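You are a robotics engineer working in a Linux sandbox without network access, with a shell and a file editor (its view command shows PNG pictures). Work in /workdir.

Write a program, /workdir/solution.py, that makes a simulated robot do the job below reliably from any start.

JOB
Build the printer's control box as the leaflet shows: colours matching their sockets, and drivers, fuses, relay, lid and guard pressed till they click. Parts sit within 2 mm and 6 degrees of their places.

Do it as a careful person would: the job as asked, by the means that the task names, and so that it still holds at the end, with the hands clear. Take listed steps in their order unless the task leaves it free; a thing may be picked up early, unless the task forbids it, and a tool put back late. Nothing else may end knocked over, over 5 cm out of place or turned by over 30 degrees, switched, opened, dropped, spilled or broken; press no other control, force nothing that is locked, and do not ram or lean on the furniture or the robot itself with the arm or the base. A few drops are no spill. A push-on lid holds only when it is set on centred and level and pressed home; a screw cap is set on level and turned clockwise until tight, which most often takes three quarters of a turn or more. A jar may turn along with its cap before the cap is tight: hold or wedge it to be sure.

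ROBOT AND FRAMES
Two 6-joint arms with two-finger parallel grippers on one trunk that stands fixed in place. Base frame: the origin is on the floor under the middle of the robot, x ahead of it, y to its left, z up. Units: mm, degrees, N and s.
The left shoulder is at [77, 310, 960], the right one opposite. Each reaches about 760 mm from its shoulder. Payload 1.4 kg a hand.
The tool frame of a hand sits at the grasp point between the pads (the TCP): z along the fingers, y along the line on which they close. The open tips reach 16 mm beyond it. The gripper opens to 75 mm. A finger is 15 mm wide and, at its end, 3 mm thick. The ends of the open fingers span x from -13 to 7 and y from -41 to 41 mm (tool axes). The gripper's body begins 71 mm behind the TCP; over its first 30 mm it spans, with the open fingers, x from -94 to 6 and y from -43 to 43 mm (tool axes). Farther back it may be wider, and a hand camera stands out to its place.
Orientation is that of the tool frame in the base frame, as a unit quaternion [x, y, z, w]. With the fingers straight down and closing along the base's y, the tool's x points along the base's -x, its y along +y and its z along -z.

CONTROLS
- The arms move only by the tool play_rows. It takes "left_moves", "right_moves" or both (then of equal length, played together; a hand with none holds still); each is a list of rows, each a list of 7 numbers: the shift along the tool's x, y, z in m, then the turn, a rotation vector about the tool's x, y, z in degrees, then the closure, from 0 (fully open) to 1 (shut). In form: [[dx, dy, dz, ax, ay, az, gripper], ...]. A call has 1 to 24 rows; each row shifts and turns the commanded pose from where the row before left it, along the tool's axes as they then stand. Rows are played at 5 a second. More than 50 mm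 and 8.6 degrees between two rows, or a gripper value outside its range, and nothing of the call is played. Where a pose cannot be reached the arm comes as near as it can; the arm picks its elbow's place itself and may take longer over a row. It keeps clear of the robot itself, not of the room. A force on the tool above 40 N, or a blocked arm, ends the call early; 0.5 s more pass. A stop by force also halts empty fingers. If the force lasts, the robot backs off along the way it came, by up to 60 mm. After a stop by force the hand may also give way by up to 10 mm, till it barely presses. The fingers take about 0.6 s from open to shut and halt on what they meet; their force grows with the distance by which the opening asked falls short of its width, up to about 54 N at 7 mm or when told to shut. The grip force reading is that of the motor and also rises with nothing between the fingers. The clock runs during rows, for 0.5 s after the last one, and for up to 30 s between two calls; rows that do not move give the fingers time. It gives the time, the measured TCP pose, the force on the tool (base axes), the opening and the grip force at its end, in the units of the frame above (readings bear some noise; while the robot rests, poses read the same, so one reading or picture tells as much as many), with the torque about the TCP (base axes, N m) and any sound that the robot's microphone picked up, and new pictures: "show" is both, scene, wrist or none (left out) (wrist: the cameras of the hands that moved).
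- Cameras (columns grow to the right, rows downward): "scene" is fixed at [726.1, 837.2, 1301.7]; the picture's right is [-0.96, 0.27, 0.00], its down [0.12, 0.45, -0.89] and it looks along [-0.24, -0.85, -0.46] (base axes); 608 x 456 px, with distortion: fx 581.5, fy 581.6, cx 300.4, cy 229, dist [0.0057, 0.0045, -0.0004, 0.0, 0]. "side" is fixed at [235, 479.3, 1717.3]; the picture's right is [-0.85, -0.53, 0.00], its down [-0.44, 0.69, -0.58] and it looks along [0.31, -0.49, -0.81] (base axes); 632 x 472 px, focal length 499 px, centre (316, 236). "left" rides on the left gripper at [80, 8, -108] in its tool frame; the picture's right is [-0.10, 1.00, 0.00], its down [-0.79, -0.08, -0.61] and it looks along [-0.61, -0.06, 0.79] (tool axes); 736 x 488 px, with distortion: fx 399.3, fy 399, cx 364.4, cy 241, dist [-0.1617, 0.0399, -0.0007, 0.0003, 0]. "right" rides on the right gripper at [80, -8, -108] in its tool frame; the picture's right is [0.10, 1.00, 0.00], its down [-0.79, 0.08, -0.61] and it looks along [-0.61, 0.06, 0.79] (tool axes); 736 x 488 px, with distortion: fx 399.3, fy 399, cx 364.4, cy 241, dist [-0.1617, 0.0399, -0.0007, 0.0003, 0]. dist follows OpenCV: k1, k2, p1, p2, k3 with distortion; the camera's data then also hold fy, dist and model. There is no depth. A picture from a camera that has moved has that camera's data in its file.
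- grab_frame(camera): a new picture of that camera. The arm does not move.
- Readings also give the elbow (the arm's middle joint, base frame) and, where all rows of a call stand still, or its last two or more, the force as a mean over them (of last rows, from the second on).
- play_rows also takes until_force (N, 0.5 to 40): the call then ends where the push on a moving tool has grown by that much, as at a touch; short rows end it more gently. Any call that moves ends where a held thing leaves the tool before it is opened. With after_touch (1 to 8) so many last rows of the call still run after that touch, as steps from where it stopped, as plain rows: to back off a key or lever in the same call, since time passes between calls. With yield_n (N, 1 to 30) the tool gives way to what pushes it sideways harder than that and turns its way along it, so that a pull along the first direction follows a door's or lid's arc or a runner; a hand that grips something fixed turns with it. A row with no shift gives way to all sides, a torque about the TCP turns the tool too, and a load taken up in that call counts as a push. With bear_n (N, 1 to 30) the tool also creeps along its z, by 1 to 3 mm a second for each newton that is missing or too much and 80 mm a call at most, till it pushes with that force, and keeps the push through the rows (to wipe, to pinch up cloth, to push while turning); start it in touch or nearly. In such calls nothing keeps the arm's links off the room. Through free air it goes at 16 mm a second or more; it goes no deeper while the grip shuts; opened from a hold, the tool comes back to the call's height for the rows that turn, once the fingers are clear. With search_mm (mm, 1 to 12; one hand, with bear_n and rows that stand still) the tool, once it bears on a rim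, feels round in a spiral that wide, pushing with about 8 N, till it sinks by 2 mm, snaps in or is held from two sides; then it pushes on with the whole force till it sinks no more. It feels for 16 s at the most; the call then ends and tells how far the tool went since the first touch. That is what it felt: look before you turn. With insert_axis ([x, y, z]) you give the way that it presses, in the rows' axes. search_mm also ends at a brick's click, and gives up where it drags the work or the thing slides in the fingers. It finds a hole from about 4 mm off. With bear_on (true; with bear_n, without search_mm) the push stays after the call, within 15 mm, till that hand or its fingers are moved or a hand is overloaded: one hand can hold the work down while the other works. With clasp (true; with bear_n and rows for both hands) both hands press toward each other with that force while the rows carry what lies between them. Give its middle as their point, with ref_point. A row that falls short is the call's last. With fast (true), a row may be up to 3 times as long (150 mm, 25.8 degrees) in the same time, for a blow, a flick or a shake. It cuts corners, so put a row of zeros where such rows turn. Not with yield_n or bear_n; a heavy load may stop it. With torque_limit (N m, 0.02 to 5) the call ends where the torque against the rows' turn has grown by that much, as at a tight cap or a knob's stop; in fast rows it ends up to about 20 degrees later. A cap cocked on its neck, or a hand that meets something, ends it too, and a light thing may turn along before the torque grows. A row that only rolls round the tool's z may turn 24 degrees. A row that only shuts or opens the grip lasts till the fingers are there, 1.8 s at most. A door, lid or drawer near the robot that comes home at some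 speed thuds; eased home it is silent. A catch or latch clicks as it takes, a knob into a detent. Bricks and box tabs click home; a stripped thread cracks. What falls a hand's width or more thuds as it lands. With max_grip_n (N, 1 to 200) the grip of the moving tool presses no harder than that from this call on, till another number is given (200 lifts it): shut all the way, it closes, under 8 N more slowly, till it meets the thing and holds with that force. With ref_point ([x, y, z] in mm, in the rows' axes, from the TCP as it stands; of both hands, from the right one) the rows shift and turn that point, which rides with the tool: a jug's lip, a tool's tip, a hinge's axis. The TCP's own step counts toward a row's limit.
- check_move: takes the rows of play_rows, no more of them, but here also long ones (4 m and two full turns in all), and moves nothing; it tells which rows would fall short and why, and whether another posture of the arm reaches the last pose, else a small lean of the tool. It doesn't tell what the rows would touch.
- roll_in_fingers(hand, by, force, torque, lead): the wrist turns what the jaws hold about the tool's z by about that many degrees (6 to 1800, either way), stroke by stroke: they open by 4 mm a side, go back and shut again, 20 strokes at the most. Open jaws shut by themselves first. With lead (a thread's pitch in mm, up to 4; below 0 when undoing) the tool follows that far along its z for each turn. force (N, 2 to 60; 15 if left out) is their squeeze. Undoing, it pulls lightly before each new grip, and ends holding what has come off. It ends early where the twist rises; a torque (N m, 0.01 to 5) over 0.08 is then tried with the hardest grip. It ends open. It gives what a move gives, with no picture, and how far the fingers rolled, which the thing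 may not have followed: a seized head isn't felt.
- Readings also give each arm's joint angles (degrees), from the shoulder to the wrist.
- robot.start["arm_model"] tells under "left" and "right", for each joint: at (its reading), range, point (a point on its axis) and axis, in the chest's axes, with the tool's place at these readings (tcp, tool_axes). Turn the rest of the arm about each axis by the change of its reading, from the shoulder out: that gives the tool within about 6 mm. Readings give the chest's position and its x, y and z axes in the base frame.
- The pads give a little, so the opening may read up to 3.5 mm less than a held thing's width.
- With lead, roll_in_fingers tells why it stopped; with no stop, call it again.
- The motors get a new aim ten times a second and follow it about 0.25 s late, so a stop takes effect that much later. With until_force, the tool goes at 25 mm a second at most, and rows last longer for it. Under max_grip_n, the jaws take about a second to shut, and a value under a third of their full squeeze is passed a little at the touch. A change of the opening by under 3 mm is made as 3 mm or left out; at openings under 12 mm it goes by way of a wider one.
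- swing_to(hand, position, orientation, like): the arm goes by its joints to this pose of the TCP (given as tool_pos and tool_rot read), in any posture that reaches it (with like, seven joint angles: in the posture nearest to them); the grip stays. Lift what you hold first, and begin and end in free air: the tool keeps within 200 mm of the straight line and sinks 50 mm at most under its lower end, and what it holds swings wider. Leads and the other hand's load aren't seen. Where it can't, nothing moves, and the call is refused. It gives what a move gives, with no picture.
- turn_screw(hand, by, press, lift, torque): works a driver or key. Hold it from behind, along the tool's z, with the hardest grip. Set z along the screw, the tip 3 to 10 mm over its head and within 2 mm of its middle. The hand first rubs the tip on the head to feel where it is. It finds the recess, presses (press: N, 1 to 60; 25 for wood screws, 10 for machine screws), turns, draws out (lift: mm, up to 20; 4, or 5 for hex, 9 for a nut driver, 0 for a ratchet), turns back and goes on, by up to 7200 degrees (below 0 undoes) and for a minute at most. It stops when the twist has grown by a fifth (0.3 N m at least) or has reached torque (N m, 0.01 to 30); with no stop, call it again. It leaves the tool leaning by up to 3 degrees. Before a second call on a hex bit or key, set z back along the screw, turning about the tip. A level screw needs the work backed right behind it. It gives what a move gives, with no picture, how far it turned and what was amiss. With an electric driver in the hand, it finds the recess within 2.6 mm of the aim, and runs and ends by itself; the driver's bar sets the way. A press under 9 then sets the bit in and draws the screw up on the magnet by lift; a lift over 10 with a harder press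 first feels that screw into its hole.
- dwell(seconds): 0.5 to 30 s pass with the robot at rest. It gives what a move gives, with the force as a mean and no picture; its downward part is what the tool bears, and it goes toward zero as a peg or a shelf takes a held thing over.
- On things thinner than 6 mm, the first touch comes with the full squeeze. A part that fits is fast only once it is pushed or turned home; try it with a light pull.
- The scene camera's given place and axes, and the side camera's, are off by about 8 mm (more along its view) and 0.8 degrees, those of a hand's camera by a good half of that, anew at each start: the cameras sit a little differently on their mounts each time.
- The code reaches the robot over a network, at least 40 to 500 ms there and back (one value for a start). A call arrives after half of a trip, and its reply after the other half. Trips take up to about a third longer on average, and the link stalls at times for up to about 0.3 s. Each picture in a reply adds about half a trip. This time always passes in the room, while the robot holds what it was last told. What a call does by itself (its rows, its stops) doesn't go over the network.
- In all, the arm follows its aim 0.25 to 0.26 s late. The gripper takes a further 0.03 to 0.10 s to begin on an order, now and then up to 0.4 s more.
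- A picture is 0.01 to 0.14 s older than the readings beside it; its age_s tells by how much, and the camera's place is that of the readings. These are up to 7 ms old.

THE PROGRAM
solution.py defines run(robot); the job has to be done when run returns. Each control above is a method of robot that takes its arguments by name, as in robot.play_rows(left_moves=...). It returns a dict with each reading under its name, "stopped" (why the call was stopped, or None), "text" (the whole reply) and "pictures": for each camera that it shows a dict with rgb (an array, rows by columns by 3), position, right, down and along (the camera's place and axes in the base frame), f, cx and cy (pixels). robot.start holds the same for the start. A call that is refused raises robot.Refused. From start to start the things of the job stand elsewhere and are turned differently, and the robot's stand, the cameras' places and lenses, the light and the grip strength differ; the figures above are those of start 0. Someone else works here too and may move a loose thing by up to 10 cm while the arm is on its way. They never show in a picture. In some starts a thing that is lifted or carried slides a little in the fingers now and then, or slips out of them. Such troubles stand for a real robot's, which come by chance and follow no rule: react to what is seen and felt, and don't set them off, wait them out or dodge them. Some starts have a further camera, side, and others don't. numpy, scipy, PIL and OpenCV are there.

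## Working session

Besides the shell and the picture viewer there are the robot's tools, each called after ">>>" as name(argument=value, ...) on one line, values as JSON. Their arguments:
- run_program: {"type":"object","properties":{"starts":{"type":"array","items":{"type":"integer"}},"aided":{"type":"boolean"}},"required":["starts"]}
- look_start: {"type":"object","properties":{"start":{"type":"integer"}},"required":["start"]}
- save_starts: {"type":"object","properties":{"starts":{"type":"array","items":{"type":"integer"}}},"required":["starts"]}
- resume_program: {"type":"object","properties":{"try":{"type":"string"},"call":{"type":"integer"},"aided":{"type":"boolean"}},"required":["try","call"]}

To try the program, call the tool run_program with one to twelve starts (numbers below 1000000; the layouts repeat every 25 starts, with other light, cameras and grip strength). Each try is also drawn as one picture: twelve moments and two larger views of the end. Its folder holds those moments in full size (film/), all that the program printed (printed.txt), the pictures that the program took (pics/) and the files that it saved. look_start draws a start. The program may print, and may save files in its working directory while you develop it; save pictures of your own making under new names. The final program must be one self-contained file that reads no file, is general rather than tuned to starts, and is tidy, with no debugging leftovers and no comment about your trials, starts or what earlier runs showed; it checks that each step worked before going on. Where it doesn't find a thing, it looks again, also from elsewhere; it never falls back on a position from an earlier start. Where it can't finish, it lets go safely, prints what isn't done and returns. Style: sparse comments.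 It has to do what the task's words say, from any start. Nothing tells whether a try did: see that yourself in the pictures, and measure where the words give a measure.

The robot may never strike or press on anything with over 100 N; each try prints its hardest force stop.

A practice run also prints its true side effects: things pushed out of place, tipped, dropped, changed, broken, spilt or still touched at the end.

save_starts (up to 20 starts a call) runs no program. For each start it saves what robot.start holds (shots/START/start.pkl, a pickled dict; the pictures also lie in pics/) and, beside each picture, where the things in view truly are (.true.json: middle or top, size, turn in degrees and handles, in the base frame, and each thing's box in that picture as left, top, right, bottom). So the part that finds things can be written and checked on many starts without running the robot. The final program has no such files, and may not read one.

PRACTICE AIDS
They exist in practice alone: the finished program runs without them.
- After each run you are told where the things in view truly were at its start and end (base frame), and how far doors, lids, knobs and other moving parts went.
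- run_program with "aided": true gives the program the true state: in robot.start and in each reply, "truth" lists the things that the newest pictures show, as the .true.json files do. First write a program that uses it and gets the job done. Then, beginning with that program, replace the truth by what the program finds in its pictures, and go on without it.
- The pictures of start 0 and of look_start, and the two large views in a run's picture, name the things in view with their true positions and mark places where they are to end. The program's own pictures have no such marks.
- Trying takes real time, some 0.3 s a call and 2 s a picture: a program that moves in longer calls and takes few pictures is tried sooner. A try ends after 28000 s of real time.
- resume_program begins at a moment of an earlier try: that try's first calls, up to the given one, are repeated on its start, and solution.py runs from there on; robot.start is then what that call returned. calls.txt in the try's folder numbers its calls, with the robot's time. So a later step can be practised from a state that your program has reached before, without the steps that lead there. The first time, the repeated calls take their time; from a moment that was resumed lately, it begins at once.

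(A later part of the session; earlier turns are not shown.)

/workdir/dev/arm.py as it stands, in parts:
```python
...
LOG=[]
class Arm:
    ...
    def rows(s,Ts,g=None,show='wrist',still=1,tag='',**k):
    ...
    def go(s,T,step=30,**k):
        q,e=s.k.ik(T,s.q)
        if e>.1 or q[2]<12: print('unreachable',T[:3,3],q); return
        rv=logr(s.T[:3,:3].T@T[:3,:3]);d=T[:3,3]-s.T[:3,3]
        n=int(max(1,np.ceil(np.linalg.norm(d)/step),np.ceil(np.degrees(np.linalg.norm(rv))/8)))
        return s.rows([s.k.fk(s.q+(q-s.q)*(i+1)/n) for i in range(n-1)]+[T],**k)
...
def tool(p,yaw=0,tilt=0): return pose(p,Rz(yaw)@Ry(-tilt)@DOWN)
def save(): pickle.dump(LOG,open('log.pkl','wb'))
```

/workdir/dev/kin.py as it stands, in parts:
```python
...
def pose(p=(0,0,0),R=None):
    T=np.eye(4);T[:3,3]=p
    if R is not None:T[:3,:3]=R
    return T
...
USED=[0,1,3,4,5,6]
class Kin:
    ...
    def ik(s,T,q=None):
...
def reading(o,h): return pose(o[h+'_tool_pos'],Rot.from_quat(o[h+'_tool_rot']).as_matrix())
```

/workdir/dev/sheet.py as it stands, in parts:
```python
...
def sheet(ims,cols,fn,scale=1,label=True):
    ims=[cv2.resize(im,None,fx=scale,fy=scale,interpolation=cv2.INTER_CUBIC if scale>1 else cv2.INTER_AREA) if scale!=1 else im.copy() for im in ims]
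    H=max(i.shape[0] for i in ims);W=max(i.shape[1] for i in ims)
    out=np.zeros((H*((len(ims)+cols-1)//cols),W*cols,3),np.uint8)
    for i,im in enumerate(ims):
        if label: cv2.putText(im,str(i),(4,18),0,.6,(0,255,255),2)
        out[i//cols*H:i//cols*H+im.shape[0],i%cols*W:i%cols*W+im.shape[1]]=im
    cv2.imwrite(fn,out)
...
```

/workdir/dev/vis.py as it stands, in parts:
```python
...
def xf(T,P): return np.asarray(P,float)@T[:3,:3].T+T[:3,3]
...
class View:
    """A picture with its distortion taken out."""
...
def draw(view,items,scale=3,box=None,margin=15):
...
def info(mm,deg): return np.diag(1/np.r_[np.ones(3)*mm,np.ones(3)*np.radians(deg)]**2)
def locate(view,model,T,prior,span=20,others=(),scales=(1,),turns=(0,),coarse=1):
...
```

View /workdir/v/a.png

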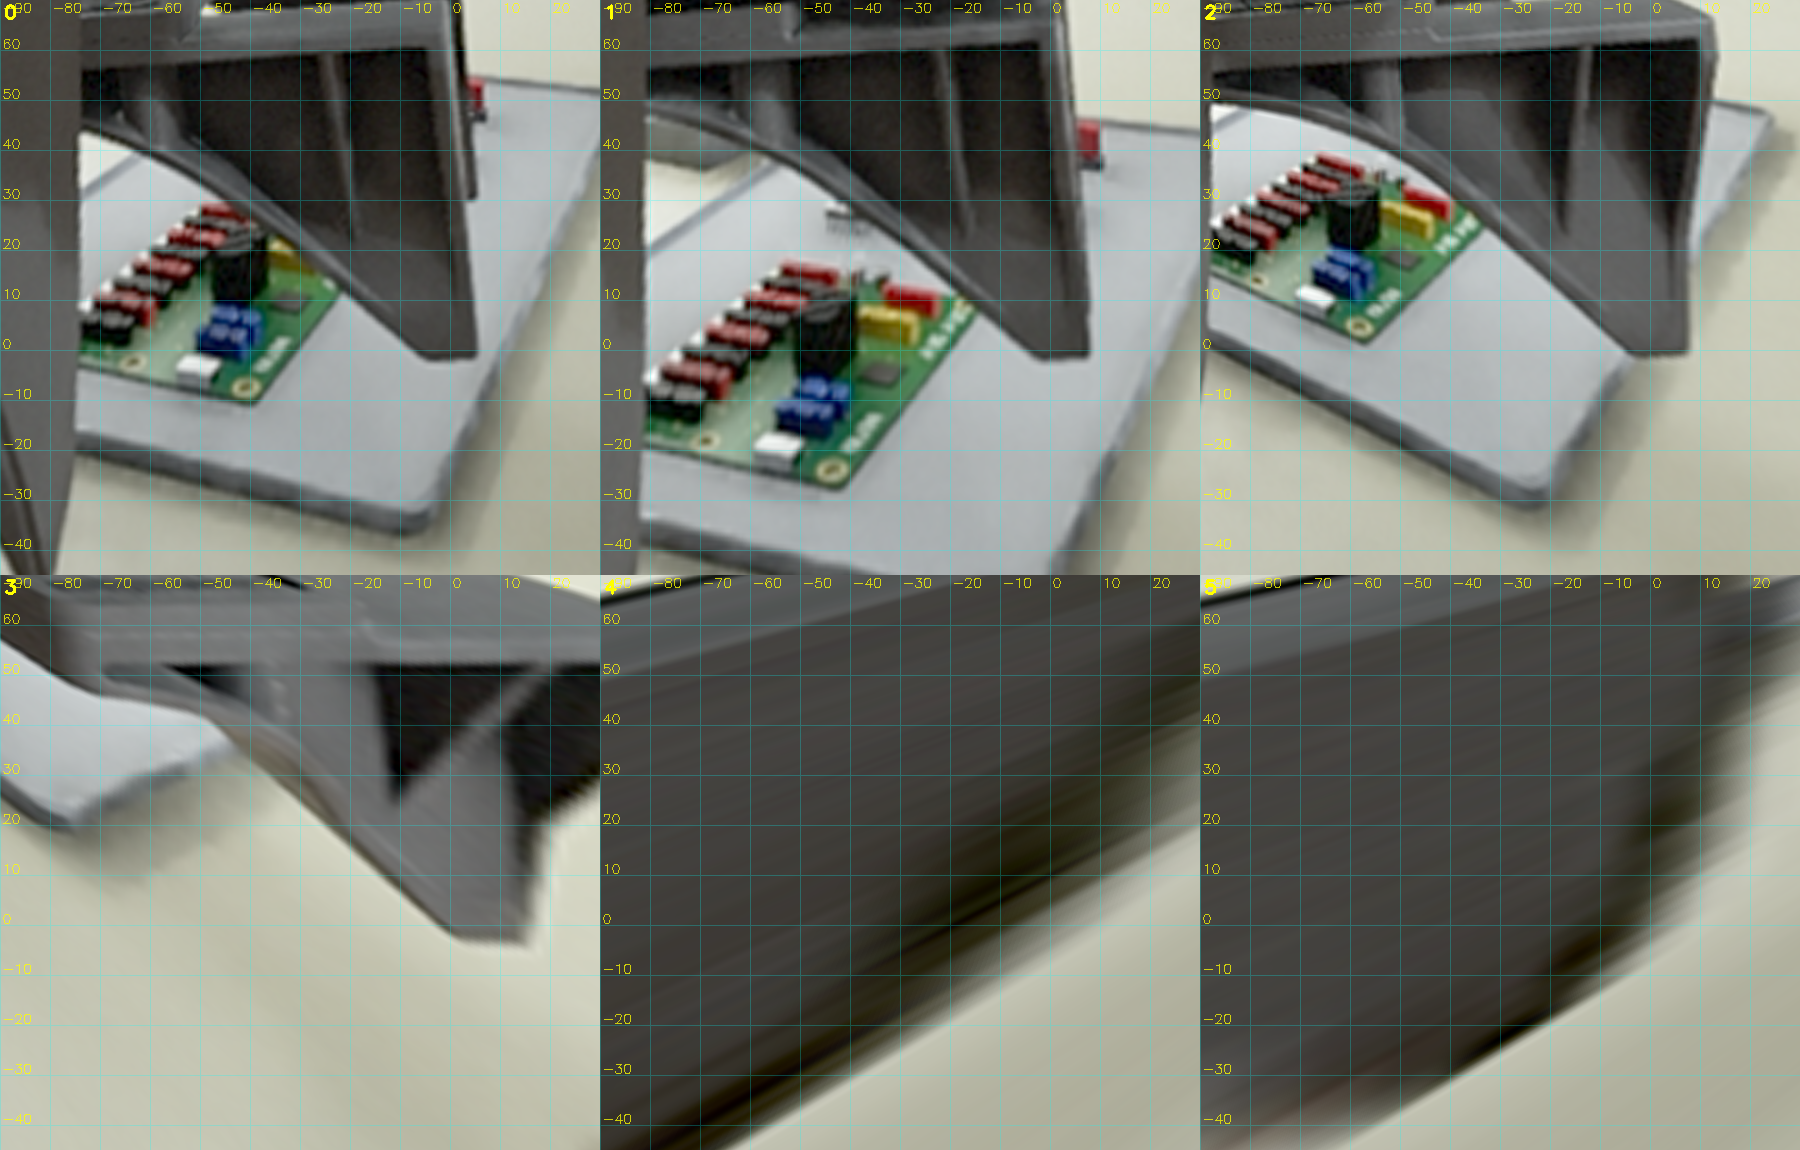

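```bash
cd /workdir; cat > dev/t14.py <<'E'
import sys;sys.path.insert(0,'/workdir/dev')
from ba import *
for run,s in(('004_start6',6),('005_start0',0)):
  L=pickle.load(open(f'runs/{run}/log.pkl','rb'));st=pickle.load(open(f'shots/{s}/start.pkl','rb'))
  for h in('left','right'):
    k=Kin(st,h);A=[];B=[];Q=[]
    for o in L:
        if o['hand']!=h: continue
        q=np.array(o[h+'_joint angles'])[USED];T,J=k.fk(q,True);J=J*180/np.pi;J[:3]/=1000
        F=np.r_[o.get(h+'_mean force',o[h+'_ft_force']),o[h+'_moment']]
        A.append(np.radians(o['qcmd']-q));B.append(-J.T@F);Q.append(q)
    A=np.array(A);B=np.array(B);m=np.abs(A).max(1)<.06;A=A[m];B=B[m]
    print(run,h,len(A))
    for j in range(6):
        X=np.c_[A[:,j],np.ones(len(A))];w=np.ones(len(A))
        for it in range(10):
            c=np.linalg.lstsq(X*w[:,None],B[:,j]*w,rcond=None)[0];r=B[:,j]-X@c;w=1/np.sqrt(1+(r/(2*np.median(np.abs(r))))**2)
        print('  J',j+1,'K %.1f off %.3f Nm  resid med %.3f deg, 90%% %.3f'%(c[0],c[1],np.degrees(np.median(np.abs(r))/c[0]),np.degrees(np.percentile(np.abs(r),90)/c[0])))
o=[o for o in L if o.get('pictures')][0];np.set_printoptions(precision=6);print({k:v for k,v in o['pictures'][o['hand']].items() if k!='rgb'});print(o['text'])
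E
python dev/t14.py
```

```text
004_start6 left 108
  J 1 K 16.5 off 0.006 Nm  resid med 0.425 deg, 90% 1.085
  J 2 K -11.0 off -0.009 Nm  resid med -1.569 deg, 90% -2.924
  J 3 K 57.7 off -0.094 Nm  resid med 0.243 deg, 90% 0.658
  J 4 K -32.3 off -0.211 Nm  resid med -0.679 deg, 90% -1.659
  J 5 K -0.8 off -0.001 Nm  resid med -5.623 deg, 90% -11.043
  J 6 K 3.2 off -0.005 Nm  resid med 1.005 deg, 90% 2.137
004_start6 right 87
  J 1 K 11.1 off -0.004 Nm  resid med 0.813 deg, 90% 2.639
  J 2 K -10.1 off 0.071 Nm  resid med -1.174 deg, 90% -4.176
  J 3 K 58.6 off -0.012 Nm  resid med 0.359 deg, 90% 0.717
  J 4 K -37.2 off -0.201 Nm  resid med -0.650 deg, 90% -1.401
  J 5 K 0.7 off 0.005 Nm  resid med 5.221 deg, 90% 13.305
  J 6 K 0.3 off -0.011 Nm  resid med 13.567 deg, 90% 34.035
005_start0 left 136
  J 1 K 17.1 off -0.044 Nm  resid med 0.254 deg, 90% 0.884
  J 2 K -4.8 off -0.053 Nm  resid med -3.938 deg, 90% -7.653
  J 3 K 47.3 off 0.004 Nm  resid med 0.405 deg, 90% 1.102
  J 4 K -2.8 off -0.048 Nm  resid med -9.329 deg, 90% -23.142
  J 5 K 2.9 off 0.002 Nm  resid med 0.920 deg, 90% 2.296
  J 6 K 2.6 off -0.005 Nm  resid med 0.633 deg, 90% 2.468
005_start0 right 80
  J 1 K 13.4 off 0.029 Nm  resid med 0.364 deg, 90% 1.396
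  J 2 K -10.3 off -0.144 Nm  resid med -2.437 deg, 90% -4.968
  J 3 K 52.7 off 0.023 Nm  resid med 0.441 deg, 90% 1.153
  J 4 K -17.1 off 0.052 Nm  resid med -1.306 deg, 90% -4.854
  J 5 K 1.7 off -0.004 Nm  resid med 1.369 deg, 90% 4.231
  J 6 K 1.1 off 0.026 Nm  resid med 3.155 deg, 90% 8.003
{'position': array([ 346. , -222.7,  963.9]), 'right': array([-0.9608,  0.2756, -0.0286]), 'down': array([0.1096, 0.4729, 0.8742]), 'along': array([ 0.2546,  0.8369, -0.4846]), 'f': 399.3, 'cx': 364.4, 'cy': 241.0, 'fy': 399.0, 'dist': array([-0.1617,  0.0399, -0.0007,  0.0003,  0.    ]), 'model': 'radial', 'age_s': 0.079}
time: 268.1
left_tool_pos: [418.4, 28.9, 836.0]
left_tool_rot: [0.007, 1.0, -0.009, 0.004]
left_ft_force: [-4.5, 3.2, 0.1]
left_mean force: [-3.9, 2.75, -0.12]
left_moment: [-0.05, 0.01, -0.04]
left_grip_width: 75.0
left_grasp_force: 0.1
left_joint angles: [33.8, 53.5, 0.0, 59.5, 66.0, 89.4, 33.0]
left_elbow: [252.9, 170.9, 1117.0]
right_tool_pos: [379.2, -110.4, 895.7]
right_tool_rot: [-0.553, 0.808, 0.119, 0.164]
right_ft_force: [2.8, 1.2, 0.1]
right_mean force: [2.69, 1.82, 0.48]
right_moment: [-0.04, 0.04, -0.06]
right_grip_width: 75.0
right_grasp_force: 0.0
right_joint angles: [27.9, 15.5, 0.0, 106.2, 40.7, 74.4, -38.5]
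right_elbow: [140.0, -258.0, 1214.1]
right joints allow a turn about the tool's z of: [160.0, -80.0]
chest position: [0.0, 0.0, 960.1]
chest axes: [[1.0, 0.0, 0.0], [0.0, 1.0, 0.0], [0.0, 0.0, 1.0]]
```

```bash
cd /workdir; cat > dev/t14.py <<'E'
import sys;sys.path.insert(0,'/workdir/dev')
from ba import *
for run,s in(('004_start6',6),('005_start0',0)):
  L=pickle.load(open(f'runs/{run}/log.pkl','rb'));st=pickle.load(open(f'shots/{s}/start.pkl','rb'))
  for h in('left','right'):
    k=Kin(st,h);D=[]
    for o in L:
        if o['hand']!=h: continue
        q=np.array(o[h+'_joint angles'])[USED];T,J=k.fk(q,True);J=J*180/np.pi;J[:3]/=1000
        F=np.r_[o.get(h+'_mean force',o[h+'_ft_force']),o[h+'_moment']];e=np.radians(o['qcmd']-q)
        if np.abs(e).max()<.06: D.append((J,F,e))
    print(run,h,len(D));F=np.array([d[1] for d in D]);print(' std',F.std(0))
    for name,G in(('full',lambda J:np.linalg.inv(J.T)),('pos',lambda J:np.vstack([np.linalg.pinv(J[:3].T),np.linalg.pinv(J[3:].T)])),('damp',lambda J:np.linalg.solve(J@J.T+.0025*np.eye(6),J)),('damp2',lambda J:np.linalg.solve(J@J.T+np.diag([1e-3]*3+[1]*3),J))):
        X=np.array([-G(J)*e for J,_,e in D])
        for sl in(slice(0,3),slice(3,6)):
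            c=np.linalg.lstsq(X[:,sl].reshape(-1,6),F[:,sl].ravel(),rcond=None)[0];r=F[:,sl]-X[:,sl]@c
            print('  ',name,c,'res',r.std(0))
E
python dev/t14.py
```

```text
004_start6 left 108
 std [2.64 1.29 0.82 0.04 0.04 0.04]
   full [17.51 17.66 15.04  2.11  1.15  3.12] res [0.71 0.48 0.52]
   full [-1.27 -0.43  0.35  1.38  1.41  2.17] res [0.02 0.02 0.02]
   pos [ 26.15  12.21 110.05  20.28   7.04  -3.3 ] res [1.07 0.56 0.59]
   pos [-1.21 -1.04 -1.37  6.39  2.09  4.4 ] res [0.02 0.02 0.02]
   damp [18.1  19.49 19.11  2.48  1.98  3.24] res [0.68 0.48 0.51]
   damp [-1.4  -0.48  0.45  1.51  1.44  2.23] res [0.02 0.02 0.02]
   damp2 [25.86 17.17 67.81 13.88 17.44  7.06] res [0.97 0.52 0.6 ]
   damp2 [-3.5  -2.16  2.46  7.65  3.94  5.13] res [0.02 0.02 0.02]
004_start6 right 87
 std [3.   1.58 0.8  0.04 0.03 0.04]
   full [13.91 20.52  8.21  2.55  6.64 -0.39] res [1.18 0.78 0.55]
   full [ 1.68  0.02 -0.31  1.37  1.64  1.84] res [0.02 0.02 0.02]
   pos [ 18.16  16.18 104.91  10.64   0.69  19.09] res [1.4  0.85 0.66]
   pos [-3.19 -0.2   0.3   6.49  2.29  3.72] res [0.02 0.02 0.02]
   damp [14.49 23.72 18.31  1.69  7.95 -0.33] res [0.87 0.66 0.49]
   damp [ 1.7  -0.07 -0.09  1.48  1.66  1.91] res [0.02 0.02 0.02]
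   damp2 [17.06 20.65 68.72  6.87 -0.18  0.61] res [1.27 0.81 0.67]
   damp2 [ 2.31 -1.16  2.32  6.81  4.17  4.77] res [0.02 0.02 0.03]
005_start0 left 136
 std [2.38 1.51 0.78 0.04 0.03 0.03]
   full [ 9.8  17.35 13.98 -3.39 -2.11  2.61] res [0.88 0.68 0.5 ]
   full [-2.1  -0.12 -0.14  1.16  2.42  1.7 ] res [0.03 0.02 0.02]
   pos [10.94 16.72 81.16  4.88  2.66 34.03] res [1.43 0.99 0.72]
   pos [-1.09 -0.38  0.64  6.14  2.5   3.61] res [0.03 0.02 0.02]
   damp [10.17 21.48 18.88 -2.99 -2.41  2.65] res [0.84 0.68 0.48]
   damp [-2.21 -0.17 -0.19  1.4   2.43  1.74] res [0.03 0.02 0.02]
   damp2 [10.89 22.1  55.86  2.2   3.48  5.37] res [1.23 0.92 0.81]
   damp2 [-5.3  -0.78 -0.47  8.94  5.52  3.79] res [0.03 0.02 0.02]
005_start0 right 80
 std [2.66 2.07 0.96 0.04 0.04 0.04]
   full [20.23 13.44 12.24 -4.38 -3.13 -0.43] res [1.3  0.96 0.71]
   full [-5.13 -0.04  0.    0.97  1.72  1.9 ] res [0.02 0.03 0.02]
   pos [18.6  18.4  98.03  6.01  8.74 34.03] res [1.63 1.22 0.98]
   pos [-0.58 -0.37  0.24  6.59  2.07  3.77] res [0.02 0.03 0.02]
   damp [20.78 19.47 19.76 -5.23 -2.64 -0.39] res [1.29 0.96 0.69]
   damp [-5.23 -0.07 -0.01  1.35  1.74  1.97] res [0.02 0.03 0.02]
   damp2 [19.87 23.23 69.59  9.3   9.24 -1.72] res [1.52 1.15 1.03]
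   damp2 [-10.43  -2.44  -1.22  11.88   4.24   4.42] res [0.02 0.03 0.02]
```

```bash
cd /workdir; cat > solution.py <<'E'
import sys; sys.path.insert(0,'/workdir/dev')
from arm import *
def run(robot):
    R=Arm(robot,'right');A=Arm(robot,'left')
    R.go(tool([300,-350,960]),show=None)
    def rep(n,o):
        q=np.array(o['left_joint angles'])[USED]
        print(n,'t',o['time'],o['left_tool_pos'],'e',A.q-q,'F',o.get('left_mean force',o['left_ft_force']),o['left_moment'],o['stopped'])
        o['tag']=n;o['hand']='left'
    A.go(tool([310,0,850],-20,0),g=1,show=None)
    print(robot.check_move(left_moves=[[0,0,.01,0,0,0,1]]))
    A.go(tool([310,0,790],-20,0),show=None)
    for z in(775,765,760,755,750,745,740,735,730,740,750,760,770,790):
        o=A.rows([tool([310,0,z],-20,0)],still=4,tag='press');rep('z%d'%z,o)
        if o['stopped']: break
    def raw(n,rows,**k):
        o=robot.play_rows(left_moves=rows,show='wrist',**k);rep(n,o);LOG.append(o)
        print('   ',[l for l in o['text'].split('\n') if not l.startswith(('left_','right_','chest','time'))]);return o
    Z=[0,0,0,0,0,0,1]
    raw('until',[[0,0,.004,0,0,0,1]]*12,until_force=5);raw('still',[Z]*4)
    raw('bear10',[Z]*10,bear_n=10);raw('still',[Z]*4)
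    raw('bear25',[Z]*10,bear_n=25);raw('still',[Z]*4)
    raw('search',[Z]*5,bear_n=15,search_mm=2);raw('still',[Z]*4)
    raw('up',[[0,0,-.01,0,0,0,1]]*6+[Z]*4)
    for p in([310,0,850],[312,0,850],[314,0,850],[314,0,840]):
        T=tool(p,-20,0);A.T=T;A.q=A.k.ik(T,A.q)[0]
        o=robot.swing_to(hand='left',position=p,orientation=list(map(float,Rot.from_matrix(T[:3,:3]).as_quat())));rep('swing',o)
        raw('still',[Z]*4)
    save()
E
```

```text
(no output)
```

>>> run_program(starts=[6])

```text
start 6: the program ran to its end; ended at 70 s after 35 calls; force stops 0; side effects: none; picture: runs/008_start6/film.png
truly, at the start (base frame, mm): controller case middle [411.0, -39.0, 761.0], turned -89.0 degrees; main board middle [387.0, 133.0, 765.0], turned -88.0 degrees; case fan middle [334.0, -430.0, 759.0], turned 150.0 degrees; stepper driver middle [347.0, 271.0, 765.0], turned -88.0 degrees; stepper driver middle [348.0, 229.0, 765.0], turned -88.0 degrees; stepper driver middle [412.0, 274.0, 765.0], turned -88.0 degrees; stepper driver middle [413.0, 232.0, 765.0], turned -88.0 degrees; blade fuse middle [345.0, 319.0, 764.0], turned -88.0 degrees; blade fuse middle [410.0, 321.0, 764.0], turned -88.0 degrees; relay middle [483.0, -507.0, 758.0], turned 98.0 degrees; case lid middle [384.0, -217.0, 781.0], turned 33.0 degrees; fan guard middle [361.0, -335.0, 758.0], turned -51.0 degrees; board tray middle [379.0, 210.0, 755.0], turned -88.0 degrees; lid tray middle [370.0, -301.0, 754.0], turned -86.0 degrees; brass insert middle [530.0, 290.0, 772.0], slid to 0.0 (shut 0.0, open 3.0); sensor block middle [530.0, 290.0, 761.0], turned -82.0 degrees
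truly, at the end (base frame, mm): controller case middle [411.0, -39.0, 761.0], turned -89.0 degrees; main board middle [387.0, 133.0, 765.0], turned -88.0 degrees; case fan middle [334.0, -430.0, 759.0], turned 150.0 degrees; stepper driver middle [347.0, 271.0, 765.0], turned -88.0 degrees; stepper driver middle [348.0, 229.0, 765.0], turned -88.0 degrees; stepper driver middle [412.0, 274.0, 765.0], turned -88.0 degrees; stepper driver middle [413.0, 232.0, 765.0], turned -88.0 degrees; blade fuse middle [345.0, 319.0, 764.0], turned -88.0 degrees; blade fuse middle [410.0, 321.0, 764.0], turned -88.0 degrees; relay middle [483.0, -507.0, 758.0], turned 98.0 degrees; case lid middle [384.0, -217.0, 781.0], turned 33.0 degrees; fan guard middle [361.0, -335.0, 758.0], turned -51.0 degrees; lid tray middle [370.0, -301.0, 754.0], turned -86.0 degrees; board tray middle [379.0, 210.0, 755.0], turned -88.0 degrees; red lead middle [383.0, -570.0, 752.0]; red plug middle [474.0, -553.0, 755.0], turned 1.0 degrees
truly, parts that move: brass insert slides from 0 (shut) to 3 (open) mm: 0 at the start, 0 to 0 on the way, 0 at the end
 a turn about the tool's z of: [150.0, -90.0]"]
still t 36.2 [314.2, -5.2, 766.7] e [ 0.05 -2.76 -0.75  4.72  0.2  -0.64] F [-1.77, 2.7, 11.67] [0.01, -0.06, 0.05] None
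    ["left joints allow a turn about the tool's z of: [150.0, -90.0]"]
bear25 t 38.8 [314.5, -5.5, 765.8] e [ 0.15 -3.36  0.25  3.82  0.2  -0.64] F [-3.31, 4.95, 20.28] [0.03, -0.01, 0.05] None
    ["left joints allow a turn about the tool's z of: [150.0, -90.0]"]
still t 40.2 [314.4, -5.6, 765.9] e [ 0.15 -3.46  0.25  3.82  0.3  -0.64] F [-3.57, 5.86, 24.86] [0.03, -0.03, 0.07] None
    ["left joints allow a turn about the tool's z of: [150.0, -90.0]"]
search t 57.0 [314.9, -5.2, 767.0] e [ 0.25 -3.26  0.15  3.82  0.4  -0.24] F [-0.87, 1.43, 10.44] [0.03, -0.04, 0.07] None
    ["left joints allow a turn about the tool's z of: [150.0, -90.0]", 'the left tool went since the first touch: [0.0, 0.0, 0.0]']
still t 58.4 [314.9, -5.2, 767.0] e [ 0.25 -3.26  0.15  3.82  0.4  -0.24] F [-2.54, 2.65, 9.04] [0.06, -0.05, 0.03] None
    ["left joints allow a turn about the tool's z of: [150.0, -90.0]"]
up t 61.0 [310.4, 0.1, 789.8] e [ 0.25 -0.86  1.35 -1.38  0.4  -0.24] F [0.12, 0.26, -1.37] [-0.04, -0.02, -0.03] None
    ["left joints allow a turn about the tool's z of: [150.0, -90.0]"]
swing t 61.9 [311.8, -1.6, 838.3] e [ 0.25 -1.02 -0.95  2.27  0.4  -0.04] F [0.4, 0.9, 0.3] [-0.05, -0.04, 0.02] None
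still t 63.3 [308.5, 2.1, 841.1] e [ 0.25 -0.82 -0.85  0.97  0.4  -0.04] F [0.16, 0.22, -0.86] [-0.04, -0.03, -0.01] None
    ["left joints allow a turn about the tool's z of: [150.0, -90.0]"]
swing t 64.1 [308.3, 2.8, 841.0] e [ 0.05 -0.52 -1.37  0.89  0.4  -0.24] F [-1.8, 1.8, -1.0] [-0.02, 0.02, 0.03] None
still t 65.5 [308.4, 2.8, 841.2] e [ 0.05 -0.52 -1.27  0.89  0.4  -0.24] F [-1.0, 1.41, -1.08] [-0.06, 0.01, -0.01] None
    ["left joints allow a turn about the tool's z of: [150.0, -90.0]"]
swing t 66.3 [309.8, 2.5, 842.6] e [ 0.06 -0.31 -1.4   0.9   0.4  -0.43] F [-0.7, 1.4, -0.6] [-0.03, -0.04, 0.03] None
still t 67.6 [309.8, 2.2, 842.8] e [-0.04 -0.31 -1.4   0.9   0.4  -0.43] F [-1.35, 1.36, -1.07] [-0.04, -0.02, 0.02] None
    ["left joints allow a turn about the tool's z of: [150.0, -90.0]"]
swing t 68.4 [310.4, 1.0, 842.2] e [-0.04  0.4  -0.23 -0.67  0.4  -0.43] F [0.0, -0.1, 1.3] [0.0, 0.07, 0.01] None
still t 69.8 [311.2, 0.5, 842.2] e [-0.04  0.4  -0.23 -0.47  0.4  -0.43] F [0.09, 0.01, 0.28] [0.02, 0.04, 0.0] None
    ["left joints allow a turn about the tool's z of: [150.0, -90.0]"]
```

```bash
cd /workdir; grep -v "joints allow.*\]\"\]$" runs/008_start6/printed.txt | cut -c1-260 | head -24; cat > dev/t15.py <<'E'
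import sys;sys.path.insert(0,'/workdir/dev')
from ba import *;from parts import *
L=pickle.load(open('runs/008_start6/log.pkl','rb'));st=pickle.load(open('shots/6/start.pkl','rb'));k=Kin(st,'left')
T=None;W=pose([411,-39,750],Rz(-89));ims=[]
for o in L:
    if not o.get('pictures') or o['tag'][0]!='z': continue
    v=View(o['pictures']['left']);q=np.array(o['left_joint angles'])[USED]
    _,J=k.fk(q,True);J=J*180/np.pi;J[:3]/=1000;tau=-J.T@np.r_[o['left_mean force'],o['left_moment']]
    T1,H,sc,E=locate(v,CASE,inv(v.given)@W,info(20,5),50,scales=(.95,1,1.05),coarse=2)
    tool=W@inv(T1)@inv(v.given)@reading(o,'left')
    print(o['tag'],'%.2f'%sc,tool[:3,3]-o['left_tool_pos'],k.ik(tool,q)[0]-q,'tau',tau,'K',tau/np.radians(o['qcmd']-q))
    ims.append(draw(v,[(CASE,T1)],1,box=[100,0,760,500]))
sheet(ims[::4],2,'v/a.png')
E
python dev/t15.py
```

```text
{'stopped': None, 'text': 'every row is in reach', 'every row is in reach': '', 'pictures': {}}
z775 t 7.0 [314.3, -4.7, 785.8] e [ 0.05  1.09  0.99 -0.87 -0.   -0.74] F [-0.1, -0.12, 0.97] [0.01, 0.03, 0.07] None
z765 t 8.6 [314.5, -5.0, 776.8] e [ 0.05  1.25  0.94 -0.88 -0.   -0.74] F [-0.2, -0.2, 1.49] [0.01, 0.0, 0.04] None
z760 t 10.2 [314.3, -5.1, 771.8] e [ 0.05  1.35  0.93 -0.98 -0.   -0.74] F [-0.22, -0.29, 1.23] [0.0, 0.01, 0.04] None
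z755 t 11.8 [314.4, -5.3, 767.4] e [ 0.05  1.36  1.   -1.06 -0.   -0.74] F [0.31, -0.18, 4.52] [0.03, 0.02, 0.02] None
z750 t 13.4 [314.4, -5.2, 767.3] e [ 0.05  1.99  1.14 -1.73 -0.   -0.74] F [0.44, -0.31, 7.11] [0.05, 0.01, 0.04] None
z745 t 15.0 [314.4, -5.2, 767.1] e [ 0.05  2.53  1.16 -2.49 -0.   -0.74] F [0.31, 0.03, 8.97] [0.06, -0.01, 0.06] None
z740 t 16.6 [314.3, -5.3, 766.9] e [ 0.05  3.18  1.27 -3.24 -0.   -0.74] F [-0.47, 0.92, 11.46] [0.05, -0.01, 0.0] None
z735 t 18.2 [314.7, -5.2, 766.6] e [ 0.05  3.84  1.44 -3.98  0.1  -0.64] F [-1.02, 1.47, 13.5] [0.08, -0.01, 0.03] None
z730 t 19.9 [314.7, -5.2, 766.4] e [ 0.15  4.41  1.5  -4.71  0.1  -0.64] F [-1.79, 2.34, 15.27] [0.06, 0.0, 0.12] None
z740 t 21.5 [314.4, -5.4, 766.7] e [ 0.05  3.18  1.37 -3.24  0.1  -0.64] F [-0.77, 1.06, 12.75] [0.06, -0.05, 0.04] None
z750 t 23.1 [314.3, -5.5, 767.1] e [ 0.05  1.99  1.14 -1.73  0.1  -0.54] F [-0.3, 0.15, 9.01] [0.03, -0.03, 0.02] None
z760 t 24.7 [314.8, -5.0, 767.3] e [ 0.15  0.75  0.83 -0.28  0.1  -0.54] F [0.44, -0.27, 4.2] [0.04, -0.03, 0.03] None
z770 t 26.3 [313.0, -3.9, 768.0] e [ 0.05 -0.44  0.42  0.82  0.1  -0.54] F [0.91, -1.15, 0.32] [-0.02, -0.07, 0.02] None
z790 t 27.9 [305.0, 5.2, 774.7] e [ 0.05 -1.96 -0.65  0.72  0.1  -0.54] F [0.43, -0.57, -1.83] [-0.04, -0.02, 0.03] None
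until t 30.8 [314.4, -5.4, 767.6] e [ 0.15 -2.56 -0.75  4.72  0.2  -0.64] F [-0.1, -0.1, 0.7] [-0.03, 0.0, 0.01] stopped in row 11 (left hand): the force on the tool changed by as much as was asked; the commanded pose now lies on the row's line, as far along a
    ["left joints allow a turn about the tool's z of: [150.0, -90.0]", "stopped in row 11 (left hand): the force on the tool changed by as much as was asked; the commanded pose now lies on the row's line, as far along as the tool got"]
still t 32.2 [314.4, -5.4, 767.6] e [ 0.15 -2.56 -0.75  4.72  0.2  -0.64] F [-0.1, 0.12, 0.67] [-0.02, -0.02, 0.01] None
bear10 t 34.8 [314.2, -5.2, 766.7] e [ 0.05 -2.76 -0.75  4.72  0.2  -0.64] F [-0.9, 1.43, 6.24] [0.05, -0.01, 0.02] None
still t 36.2 [314.2, -5.2, 766.7] e [ 0.05 -2.76 -0.75  4.72  0.2  -0.64] F [-1.77, 2.7, 11.67] [0.01, -0.06, 0.05] None
bear25 t 38.8 [314.5, -5.5, 765.8] e [ 0.15 -3.36  0.25  3.82  0.2  -0.64] F [-3.31, 4.95, 20.28] [0.03, -0.01, 0.05] None
still t 40.2 [314.4, -5.6, 765.9] e [ 0.15 -3.46  0.25  3.82  0.3  -0.64] F [-3.57, 5.86, 24.86] [0.03, -0.03, 0.07] None
search t 57.0 [314.9, -5.2, 767.0] e [ 0.25 -3.26  0.15  3.82  0.4  -0.24] F [-0.87, 1.43, 10.44] [0.03, -0.04, 0.07] None
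    ["left joints allow a turn about the tool's z of: [150.0, -90.0]", 'the left tool went since the first touch: [0.0, 0.0, 0.0]']
z775 0.27 [-12.18 -10.62  13.52] [ 2.7  -4.34  3.89 -3.12  0.58 -1.47] tau [ 0.01  0.34  0.16 -0.06  0.06 -0.08] K [  11.41   17.99    9.41    3.66 -815.12    5.98]
z765 0.23 [-12.01 -10.51  12.32] [ 2.69 -4.48  4.47 -3.81  0.61 -1.46] tau [-0.07  0.56  0.27 -0.05  0.07 -0.05] K [ -90.77   25.51   16.72    3.53 -959.39    4.01]
z760 0.23 [-13.41 -10.43  13.32] [ 2.84 -4.47  4.43 -3.48  0.56 -1.42] tau [-0.1   0.47  0.24 -0.03  0.09 -0.06] K [ -127.39    19.89    15.03     1.92 -1251.89     4.34]
z755 0.23 [-12.55 -10.54  11.8 ] [ 2.94 -4.2   4.27 -3.53  1.01 -1.28] tau [ 0.07  1.73  0.92 -0.1   0.07 -0.02] K [  86.95   72.93   52.8     5.64 -951.22    1.93]
z750 0.22 [-12.87 -10.66  12.29] [ 2.98 -4.16  4.1  -3.15  1.03 -1.23] tau [ 0.1   2.74  1.45 -0.15  0.1  -0.05] K [  120.62    79.01    73.01     5.02 -1371.77     3.83]
z745 0.22 [-13.13 -10.67  12.79] [ 3.01 -4.22  3.86 -2.92  1.03 -1.21] tau [ 0.16  3.38  1.66 -0.3   0.09 -0.06] K [  204.77    76.59    81.88     6.8  -1293.4      4.42]
z740 0.22 [-12.27 -10.41  12.27] [ 2.81 -4.6   4.71 -4.04  0.73 -1.5 ] tau [ 0.09  4.09  1.68 -0.66  0.15  0.03] K [  114.21    73.84    76.27    11.63 -2041.33    -2.12]
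z735 0.21 [ -9.39 -10.72   9.74] [ 2.65 -4.16  4.69 -4.74  1.18 -1.68] tau [ 0.09  4.7   1.75 -0.93  0.18  0.01] K [116.47  70.15  69.56  13.41 106.7   -0.93]
z730 0.17 [ -8.31 -10.74   9.93] [ 2.01 -5.28  6.63 -7.15 -0.47 -2.36] tau [ 0.17  5.14  1.64 -1.27  0.23 -0.06] K [ 67.08  66.81  62.7   15.44 137.32   4.96]
z740 0.20 [ -9.58 -10.45  10.  ] [ 2.57 -4.29  4.86 -4.82  0.88 -1.74] tau [ 0.07  4.55  1.83 -0.75  0.16 -0.01] K [93.87 82.05 76.91 13.27 97.1   1.09]
z750 0.19 [ -8.33 -10.5    8.88] [ 2.3  -4.44  5.51 -5.83  0.45 -1.86] tau [-0.03  3.34  1.53 -0.38  0.16 -0.02] K [-42.34  96.21  76.87  12.45  98.2    2.36]
z760 0.20 [-10.2  -10.74   9.27] [ 2.71 -4.06  4.68 -4.68  0.93 -1.67] tau [ 0.1   1.67  0.94 -0.03  0.01 -0.04] K [ 37.59 127.71  65.26   6.18   8.45   3.82]
z770 0.24 [-12.97 -10.32  12.47] [ 2.79 -4.51  4.57 -3.71  0.52 -1.51] tau [ 0.01  0.46  0.66  0.4  -0.01 -0.05] K [  7.2  -60.37  89.44  28.28  -7.77   5.73]
z790 0.23 [-13.6   -9.29  12.94] [ 2.81 -4.55  4.4  -3.2   0.47 -1.79] tau [ 0.02 -0.49 -0.01  0.3  -0.01 -0.05] K [21.94 14.31  0.83 23.91 -7.27  5.1 ]
```

View /workdir/v/a.png

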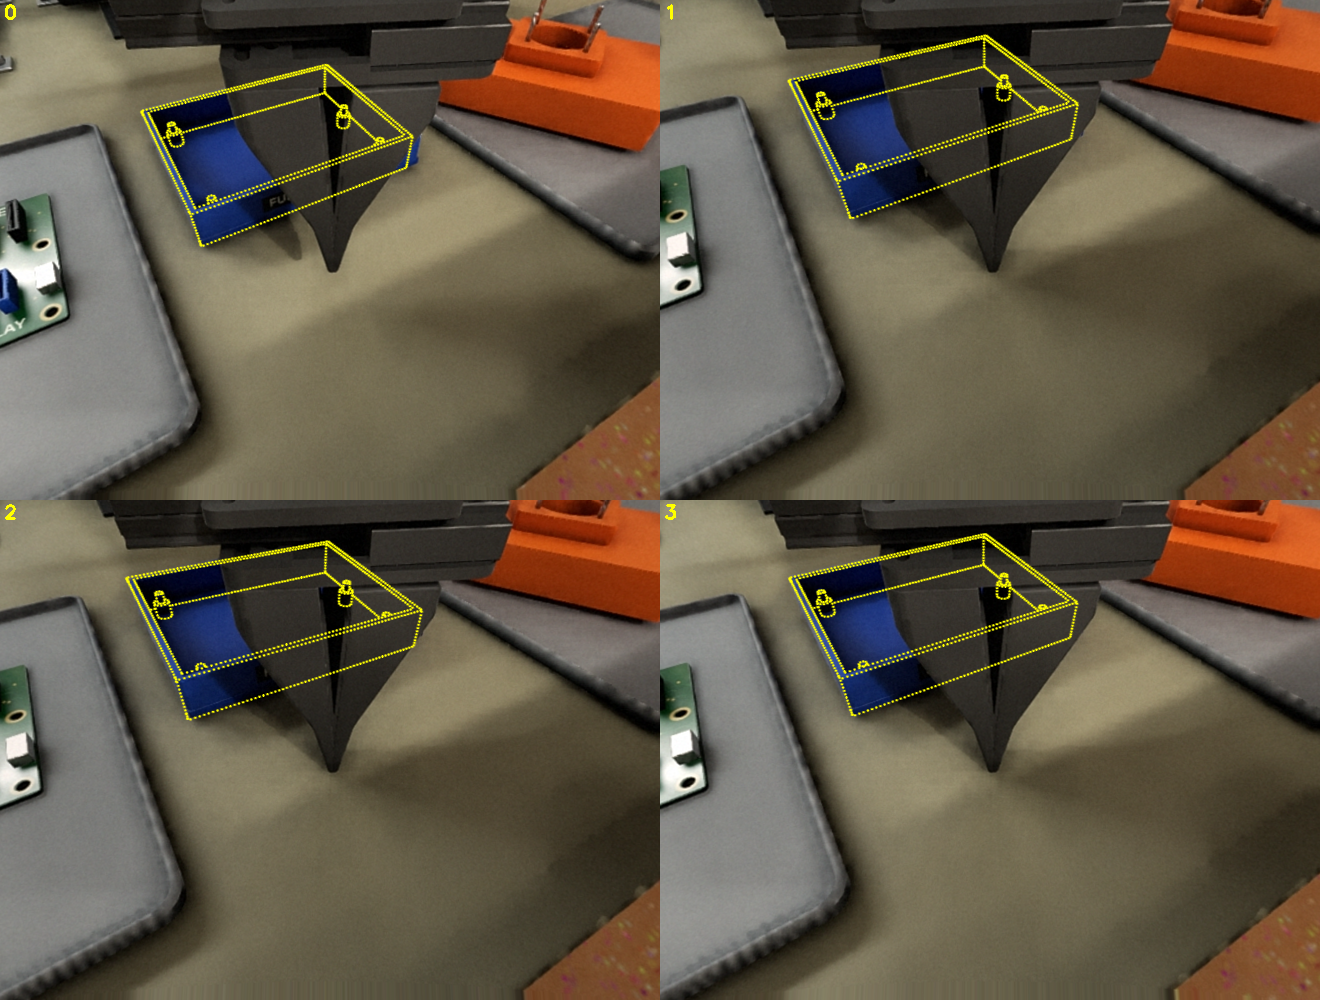

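```bash
cd /workdir; cat > dev/t15.py <<'E'
import sys;sys.path.insert(0,'/workdir/dev')
from ba import *;from parts import *
L=pickle.load(open('runs/008_start6/log.pkl','rb'));st=pickle.load(open('shots/6/start.pkl','rb'));k=Kin(st,'left')
for o in L:
    if o['tag'][0]!='z': continue
    q=np.array(o['left_joint angles'])[USED]
    T,J=k.fk(q,True);J=J*180/np.pi;J[:3]+=np.cross(J[3:].T,T[:3,2]*16).T;J[:3]/=1000
    e=np.radians(o['qcmd']-q);F=-np.linalg.solve(J[:3,:3].T,80*e[:3]);tau=-J[:3].T@F
    print(o['tag'],'F',F,'read',o['left_mean force'],'tau4 %.2f e4 %.2f'%(tau[3],np.degrees(e[3])),'K4 %.1f'%(tau[3]/e[3]))
print(J[:3],k.pt,k.lim)
E
python dev/t15.py
```

```text
Traceback (most recent call last):
  File "/workdir/dev/t15.py", line 5, in <module>
    if o['tag'][0]!='z': continue
       ~~~~~~~~^^^
IndexError: string index out of range
```

```bash
cd /workdir; sed -i "s/o\['tag'\]\[0\]/o['tag'][:1]/" dev/t15.py; python dev/t15.py
```

```text
z775 F [ 1.53 -1.59  2.91] read [-0.1, -0.12, 0.97] tau4 0.47 e4 -0.87 K4 -30.9
z765 F [ 1.13 -1.11  3.79] read [-0.2, -0.2, 1.49] tau4 0.28 e4 -0.88 K4 -18.2
z760 F [ 0.96 -0.9   4.29] read [-0.22, -0.29, 1.23] tau4 0.19 e4 -0.98 K4 -11.4
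z755 F [ 1.16 -1.15  4.14] read [0.31, -0.18, 4.52] tau4 0.28 e4 -1.06 K4 -15.3
z750 F [ 0.67 -0.55  6.87] read [0.44, -0.31, 7.11] tau4 -0.00 e4 -1.73 K4 0.1
z745 F [-0.06  0.32  9.51] read [0.31, 0.03, 8.97] tau4 -0.39 e4 -2.49 K4 9.0
z740 F [-0.73  1.12 12.5 ] read [-0.47, 0.92, 11.46] tau4 -0.76 e4 -3.24 K4 13.4
z735 F [-1.18  1.66 15.31] read [-1.02, 1.47, 13.5] tau4 -1.03 e4 -3.98 K4 14.8
z730 F [-1.59  2.7  18.03] read [-1.79, 2.34, 15.27] tau4 -1.39 e4 -4.71 K4 17.0
z740 F [-0.42  0.76 12.21] read [-0.77, 1.06, 12.75] tau4 -0.62 e4 -3.24 K4 11.0
z750 F [ 0.67 -0.55  6.87] read [-0.3, 0.15, 9.01] tau4 -0.00 e4 -1.73 K4 0.1
z760 F [ 1.83 -1.39  1.52] read [0.44, -0.27, 4.2] tau4 0.53 e4 -0.28 K4 -110.4
z770 F [ 2.1  -2.28 -3.36] read [0.91, -1.15, 0.32] tau4 0.91 e4 0.82 K4 64.2
z790 F [ 0.95 -0.89 -8.27] read [0.43, -0.57, -1.83] tau4 0.72 e4 0.72 K4 57.9
[[-0.29 -0.14 -0.26 -0.17  0.13 -0.01]
 [-0.24  0.15  0.28  0.19  0.12 -0.04]
 [ 0.   -0.36 -0.17  0.05 -0.02 -0.  ]] [[  60.16  300.09  919.2 ]
 [  76.96  289.28  960.1 ]
 [ 144.75  245.67 1211.5 ]
 [ 357.02  109.33 1209.3 ]
 [ 389.82   88.22 1135.1 ]
 [ 356.52  109.83 1100.  ]] [[-148.  173.]
 [ -88.  118.]
 [   2.  175.]
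 [ -88.   88.]
 [   2.  178.]
 [-118.  118.]]
```

```bash
cd /workdir; cat > dev/t16.py <<'E'
import sys;sys.path.insert(0,'/workdir/dev')
from ba import *
def load(k,q):
    T=np.eye(4);P=[];A=[]
    for p,a,d in zip(k.pt,k.ax,np.radians(q-k.q0)):
        P.append(T[:3,:3]@p+T[:3,3]);A.append(T[:3,:3]@a);R=rot(a*d);T=T@pose(p-R@p,R)
    T=T@k.T0
    ms=[(1,1.5,(P[1]+P[2])/2),(2,1.,(P[2]+P[3])/2),(3,.5,(P[3]+P[4])/2),(4,.4,(P[4]+P[5])/2),(5,.9,xf(T,[-30,0,-105]))]
    return np.array([sum(m*9.81*np.cross(A[j],c-P[j])[2]/1000 for i,m,c in ms if i>=j) for j in range(6)])
rows=[]
for run,s in(('004_start6',6),('005_start0',0)):
  L=pickle.load(open(f'runs/{run}/log.pkl','rb'));st=pickle.load(open(f'shots/{s}/start.pkl','rb'))
  for h in('left','right'):
    k=Kin(st,h);D=[];last=None
    for o in L:
        q=np.array(o[h+'_joint angles'])[USED]
        if o['hand']==h and last is not None:
            e=o['qcmd']-q
            if np.abs(e).max()<3: D.append((q-last,e,load(k,q)))
        last=q
    M,E,G=map(np.array,zip(*D));print(run,h)
    for j in range(6):
        m=np.abs(M[:,j])>1.5;s=np.sign(M[m,j]);g=G[m,j]
        X=np.c_[s,s*np.abs(g),g] if j in(1,2,3) else np.c_[s]
        w=np.ones(m.sum())
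        for it in range(10):
            c=np.linalg.lstsq(X*w[:,None],E[m,j]*w,rcond=None)[0];r=E[m,j]-X@c;w=1/np.sqrt(1+(r/.3)**2)
        print('  J',j+1,m.sum(),'load %.1f..%.1f'%(g.min(),g.max()),np.round(c,3),'res med %.2f 90%% %.2f'%(np.median(np.abs(r)),np.percentile(np.abs(r),90)))
E
python dev/t16.py
```

```text
004_start6 left
  J 1 30 load 0.0..0.0 [0.3] res med 0.11 90% 0.19
  J 2 40 load -12.0..-6.8 [0.55 0.07 0.01] res med 0.11 90% 0.24
  J 3 27 load -5.7..-4.8 [-0.24  0.23  0.02] res med 0.08 90% 0.25
  J 4 39 load -0.8..0.0 [0.78 0.59 0.19] res med 0.13 90% 0.37
  J 5 20 load -0.1..0.1 [0.94] res med 0.13 90% 0.34
  J 6 27 load -0.0..0.0 [1.13] res med 0.14 90% 0.33
004_start6 right
  J 1 40 load 0.0..0.0 [0.24] res med 0.10 90% 0.20
  J 2 49 load -14.1..-7.2 [0.42 0.09 0.01] res med 0.15 90% 0.35
  J 3 44 load -6.7..-4.7 [0.8  0.03 0.02] res med 0.17 90% 0.49
  J 4 59 load -1.1..-0.0 [ 0.8   0.55 -0.01] res med 0.16 90% 0.49
  J 5 37 load -0.1..0.1 [1.16] res med 0.16 90% 0.33
  J 6 41 load -0.0..0.0 [0.91] res med 0.13 90% 0.31
005_start0 left
  J 1 68 load 0.0..0.0 [0.2] res med 0.11 90% 0.27
  J 2 26 load -13.3..-6.9 [0.08 0.13 0.02] res med 0.14 90% 0.39
  J 3 46 load -6.3..-5.1 [-0.34  0.19  0.01] res med 0.17 90% 0.60
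  J 4 44 load -0.6..0.1 [ 0.69 -0.12  0.45] res med 0.17 90% 0.49
  J 5 40 load -0.0..0.1 [0.91] res med 0.11 90% 0.34
  J 6 39 load -0.0..0.0 [0.79] res med 0.18 90% 0.34
005_start0 right
  J 1 33 load 0.0..0.0 [0.19] res med 0.09 90% 0.24
  J 2 15 load -13.5..-8.5 [0.69 0.07 0.02] res med 0.19 90% 0.49
  J 3 32 load -6.2..-5.9 [-1.85  0.41  0.  ] res med 0.33 90% 1.12
  J 4 17 load -0.6..-0.3 [-1.07  4.86  0.19] res med 0.32 90% 0.55
  J 5 32 load -0.1..0.1 [0.88] res med 0.14 90% 0.40
  J 6 23 load -0.0..0.0 [0.99] res med 0.17 90% 0.40
```

```bash
cd /workdir; cat > dev/truth.py <<'E'
import json,glob,pickle,numpy as np
def truth(s):
    th={}
    for f in glob.glob(f'/workdir/shots/{s}/pics/*.true.json'):
        for t in json.load(open(f))['things']: th[(t['name'],tuple(t['centre']))]=t
    D={}
    for (n,c),t in sorted(th.items()): D.setdefault(n,[]).append(t)
    return D
if __name__=='__main__':
    for s in range(25):
        D=truth(s);f=lambda n:'%4d %4d %4d'%(*D[n][0]['centre'][:2],D[n][0]['yaw']) if n in D else ' '*14
        print('%2d'%s,' | '.join(f(n) for n in('board tray','lid tray','controller case','case lid','case fan','fan guard','relay')),D['relay'][0]['foot_top_z'][0] if 'relay' in D else '')
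E
python dev/truth.py
```

```text
 0  535  211  -90 |  524 -288  -91 |  602  -50 -179 |  529 -210  -91 |  564 -421  -38 |  560 -313 -135 |  524 -511 -102 750.0
 1  464  331  -93 |  461 -205  -91 |  472   55  102 |  453 -110  126 |  420 -242  -91 |  467 -410 -113 |  458 -344  104 754.0
 2  510  286  -88 |  518 -265  -90 |  567    1  -83 |  556 -204  -95 |  478 -303  -90 |  489 -368    8 |  542 -440  168 750.0
 3  429  266  -92 |  418 -262  -92 |  398    9   15 |  426 -184  -92 |  376 -298  -92 |  478 -287   19 |  481 -391  153 754.0
 4                |  507 -284  -89 |  611   -3  172 |  510 -206  -89 |  465 -396 -164 |  548 -321  -89 |  631 -351  -66 750.0
 5  410  331  -85 |  405 -209  -89 |  404   60   55 |  377 -192  -60 |  386 -328  -93 |  450 -328  -68 |  457 -401 -171 750.0
 6  379  210  -88 |  370 -301  -86 |  411  -39  -89 |  384 -217   33 |  334 -430  150 |  361 -335  -51 |  483 -507   98 750.0
 7  524  221  -97 |  519 -320  -93 |  540  -40 -167 |  528 -242  -93 |  481 -388  156 |  560 -405  143 |  470 -458  143 754.0
 8  523  269  -94 |  521 -294  -87 |  598  -17  -77 |  543 -237   13 |  484 -334  -87 |  494 -418  -56 |  600 -385  130 754.0
 9  480  274  -89 |  463 -241  -92 |  513    6  -15 |  470 -163  -92 |  518 -448    1 |  413 -375  -27 |  484 -386   73 754.0
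10  450  221  -89 |  451 -325  -89 |  485  -49    7 |  424 -235  103 |  433 -363   46 |  515 -350  149 |  591 -366  159 750.0
11  467  325  -94 |  470 -237  -87 |  457   36 -151 |  433 -141  -41 |  450 -318  -32 |  512 -272  -87 |  546 -375  132 754.0
12  414  284  -96 |  416 -287  -88 |  526  -32  159 |  417 -209  -88 |  435 -322 -110 |  396 -421 -169 |  472 -422   -6 754.0
13  460  238  -89 |  465 -270  -91 |  519  -11  -16 |  483 -171 -176 |  468 -369  -43 |  505 -308  -91 |  429 -422  131 754.0
14  411  235  -83 |  415 -327  -88 |  418  -34  155 |  435 -232 -159 |  388 -439 -101 |  396 -348  124 |  550 -520  -97 750.0
15                |                |  545   95 -173 |  470  -65  -90 |  422 -363   30 |  496 -211  135 |  420 -319   78 750.0
16  502  185  -89 |  514 -394  -90 |  531 -108   86 |  519 -316  -90 |  474 -432  -90 |  459 -501 -148 |  520 -408   55 754.0
17  395  332  -90 |  422 -227  -90 |  463   45   28 |  446 -158  -19 |  379 -340 -110 |  469 -275   87 |  363 -285 -163 754.0
18  523  274  -87 |  524 -262  -90 |  600   -7  -13 |  527 -170  171 |  501 -399  105 |  543 -321   72 |  594 -464  117 750.0
19  424  167  -94 |  419 -354  -92 |  493 -100  -89 |  426 -277  -92 |  363 -431  120 |  481 -489  -17 |  402 -504  -94 754.0
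20  420  328  -87 |                |  506   56  158 |  430 -120  -91 |  415 -333   97 |  492 -242  149 |  428 -249 -140 754.0
21  437  300  -89 |  400 -265  -91 |  438    4   96 |  381 -226  -78 |  363 -398  142 |  434 -377  -24 |  529 -366   84 750.0
22  495  338  -89 |                |  623   58   72 |  525 -214    7 |  461 -336   78 |  556 -322   52 |  496 -391 -177 750.0
23  447  184  -91 |  468 -365  -90 |  546  -96  -15 |  473 -287  -90 |  414 -445 -132 |  514 -425  -85 |  585 -549   55 750.0
24  477  329  -95 |  468 -259  -94 |  449    8  -36 |  478 -181  -94 |  517 -362   69 |  440 -284    9 |  445 -347 -130 754.0
```

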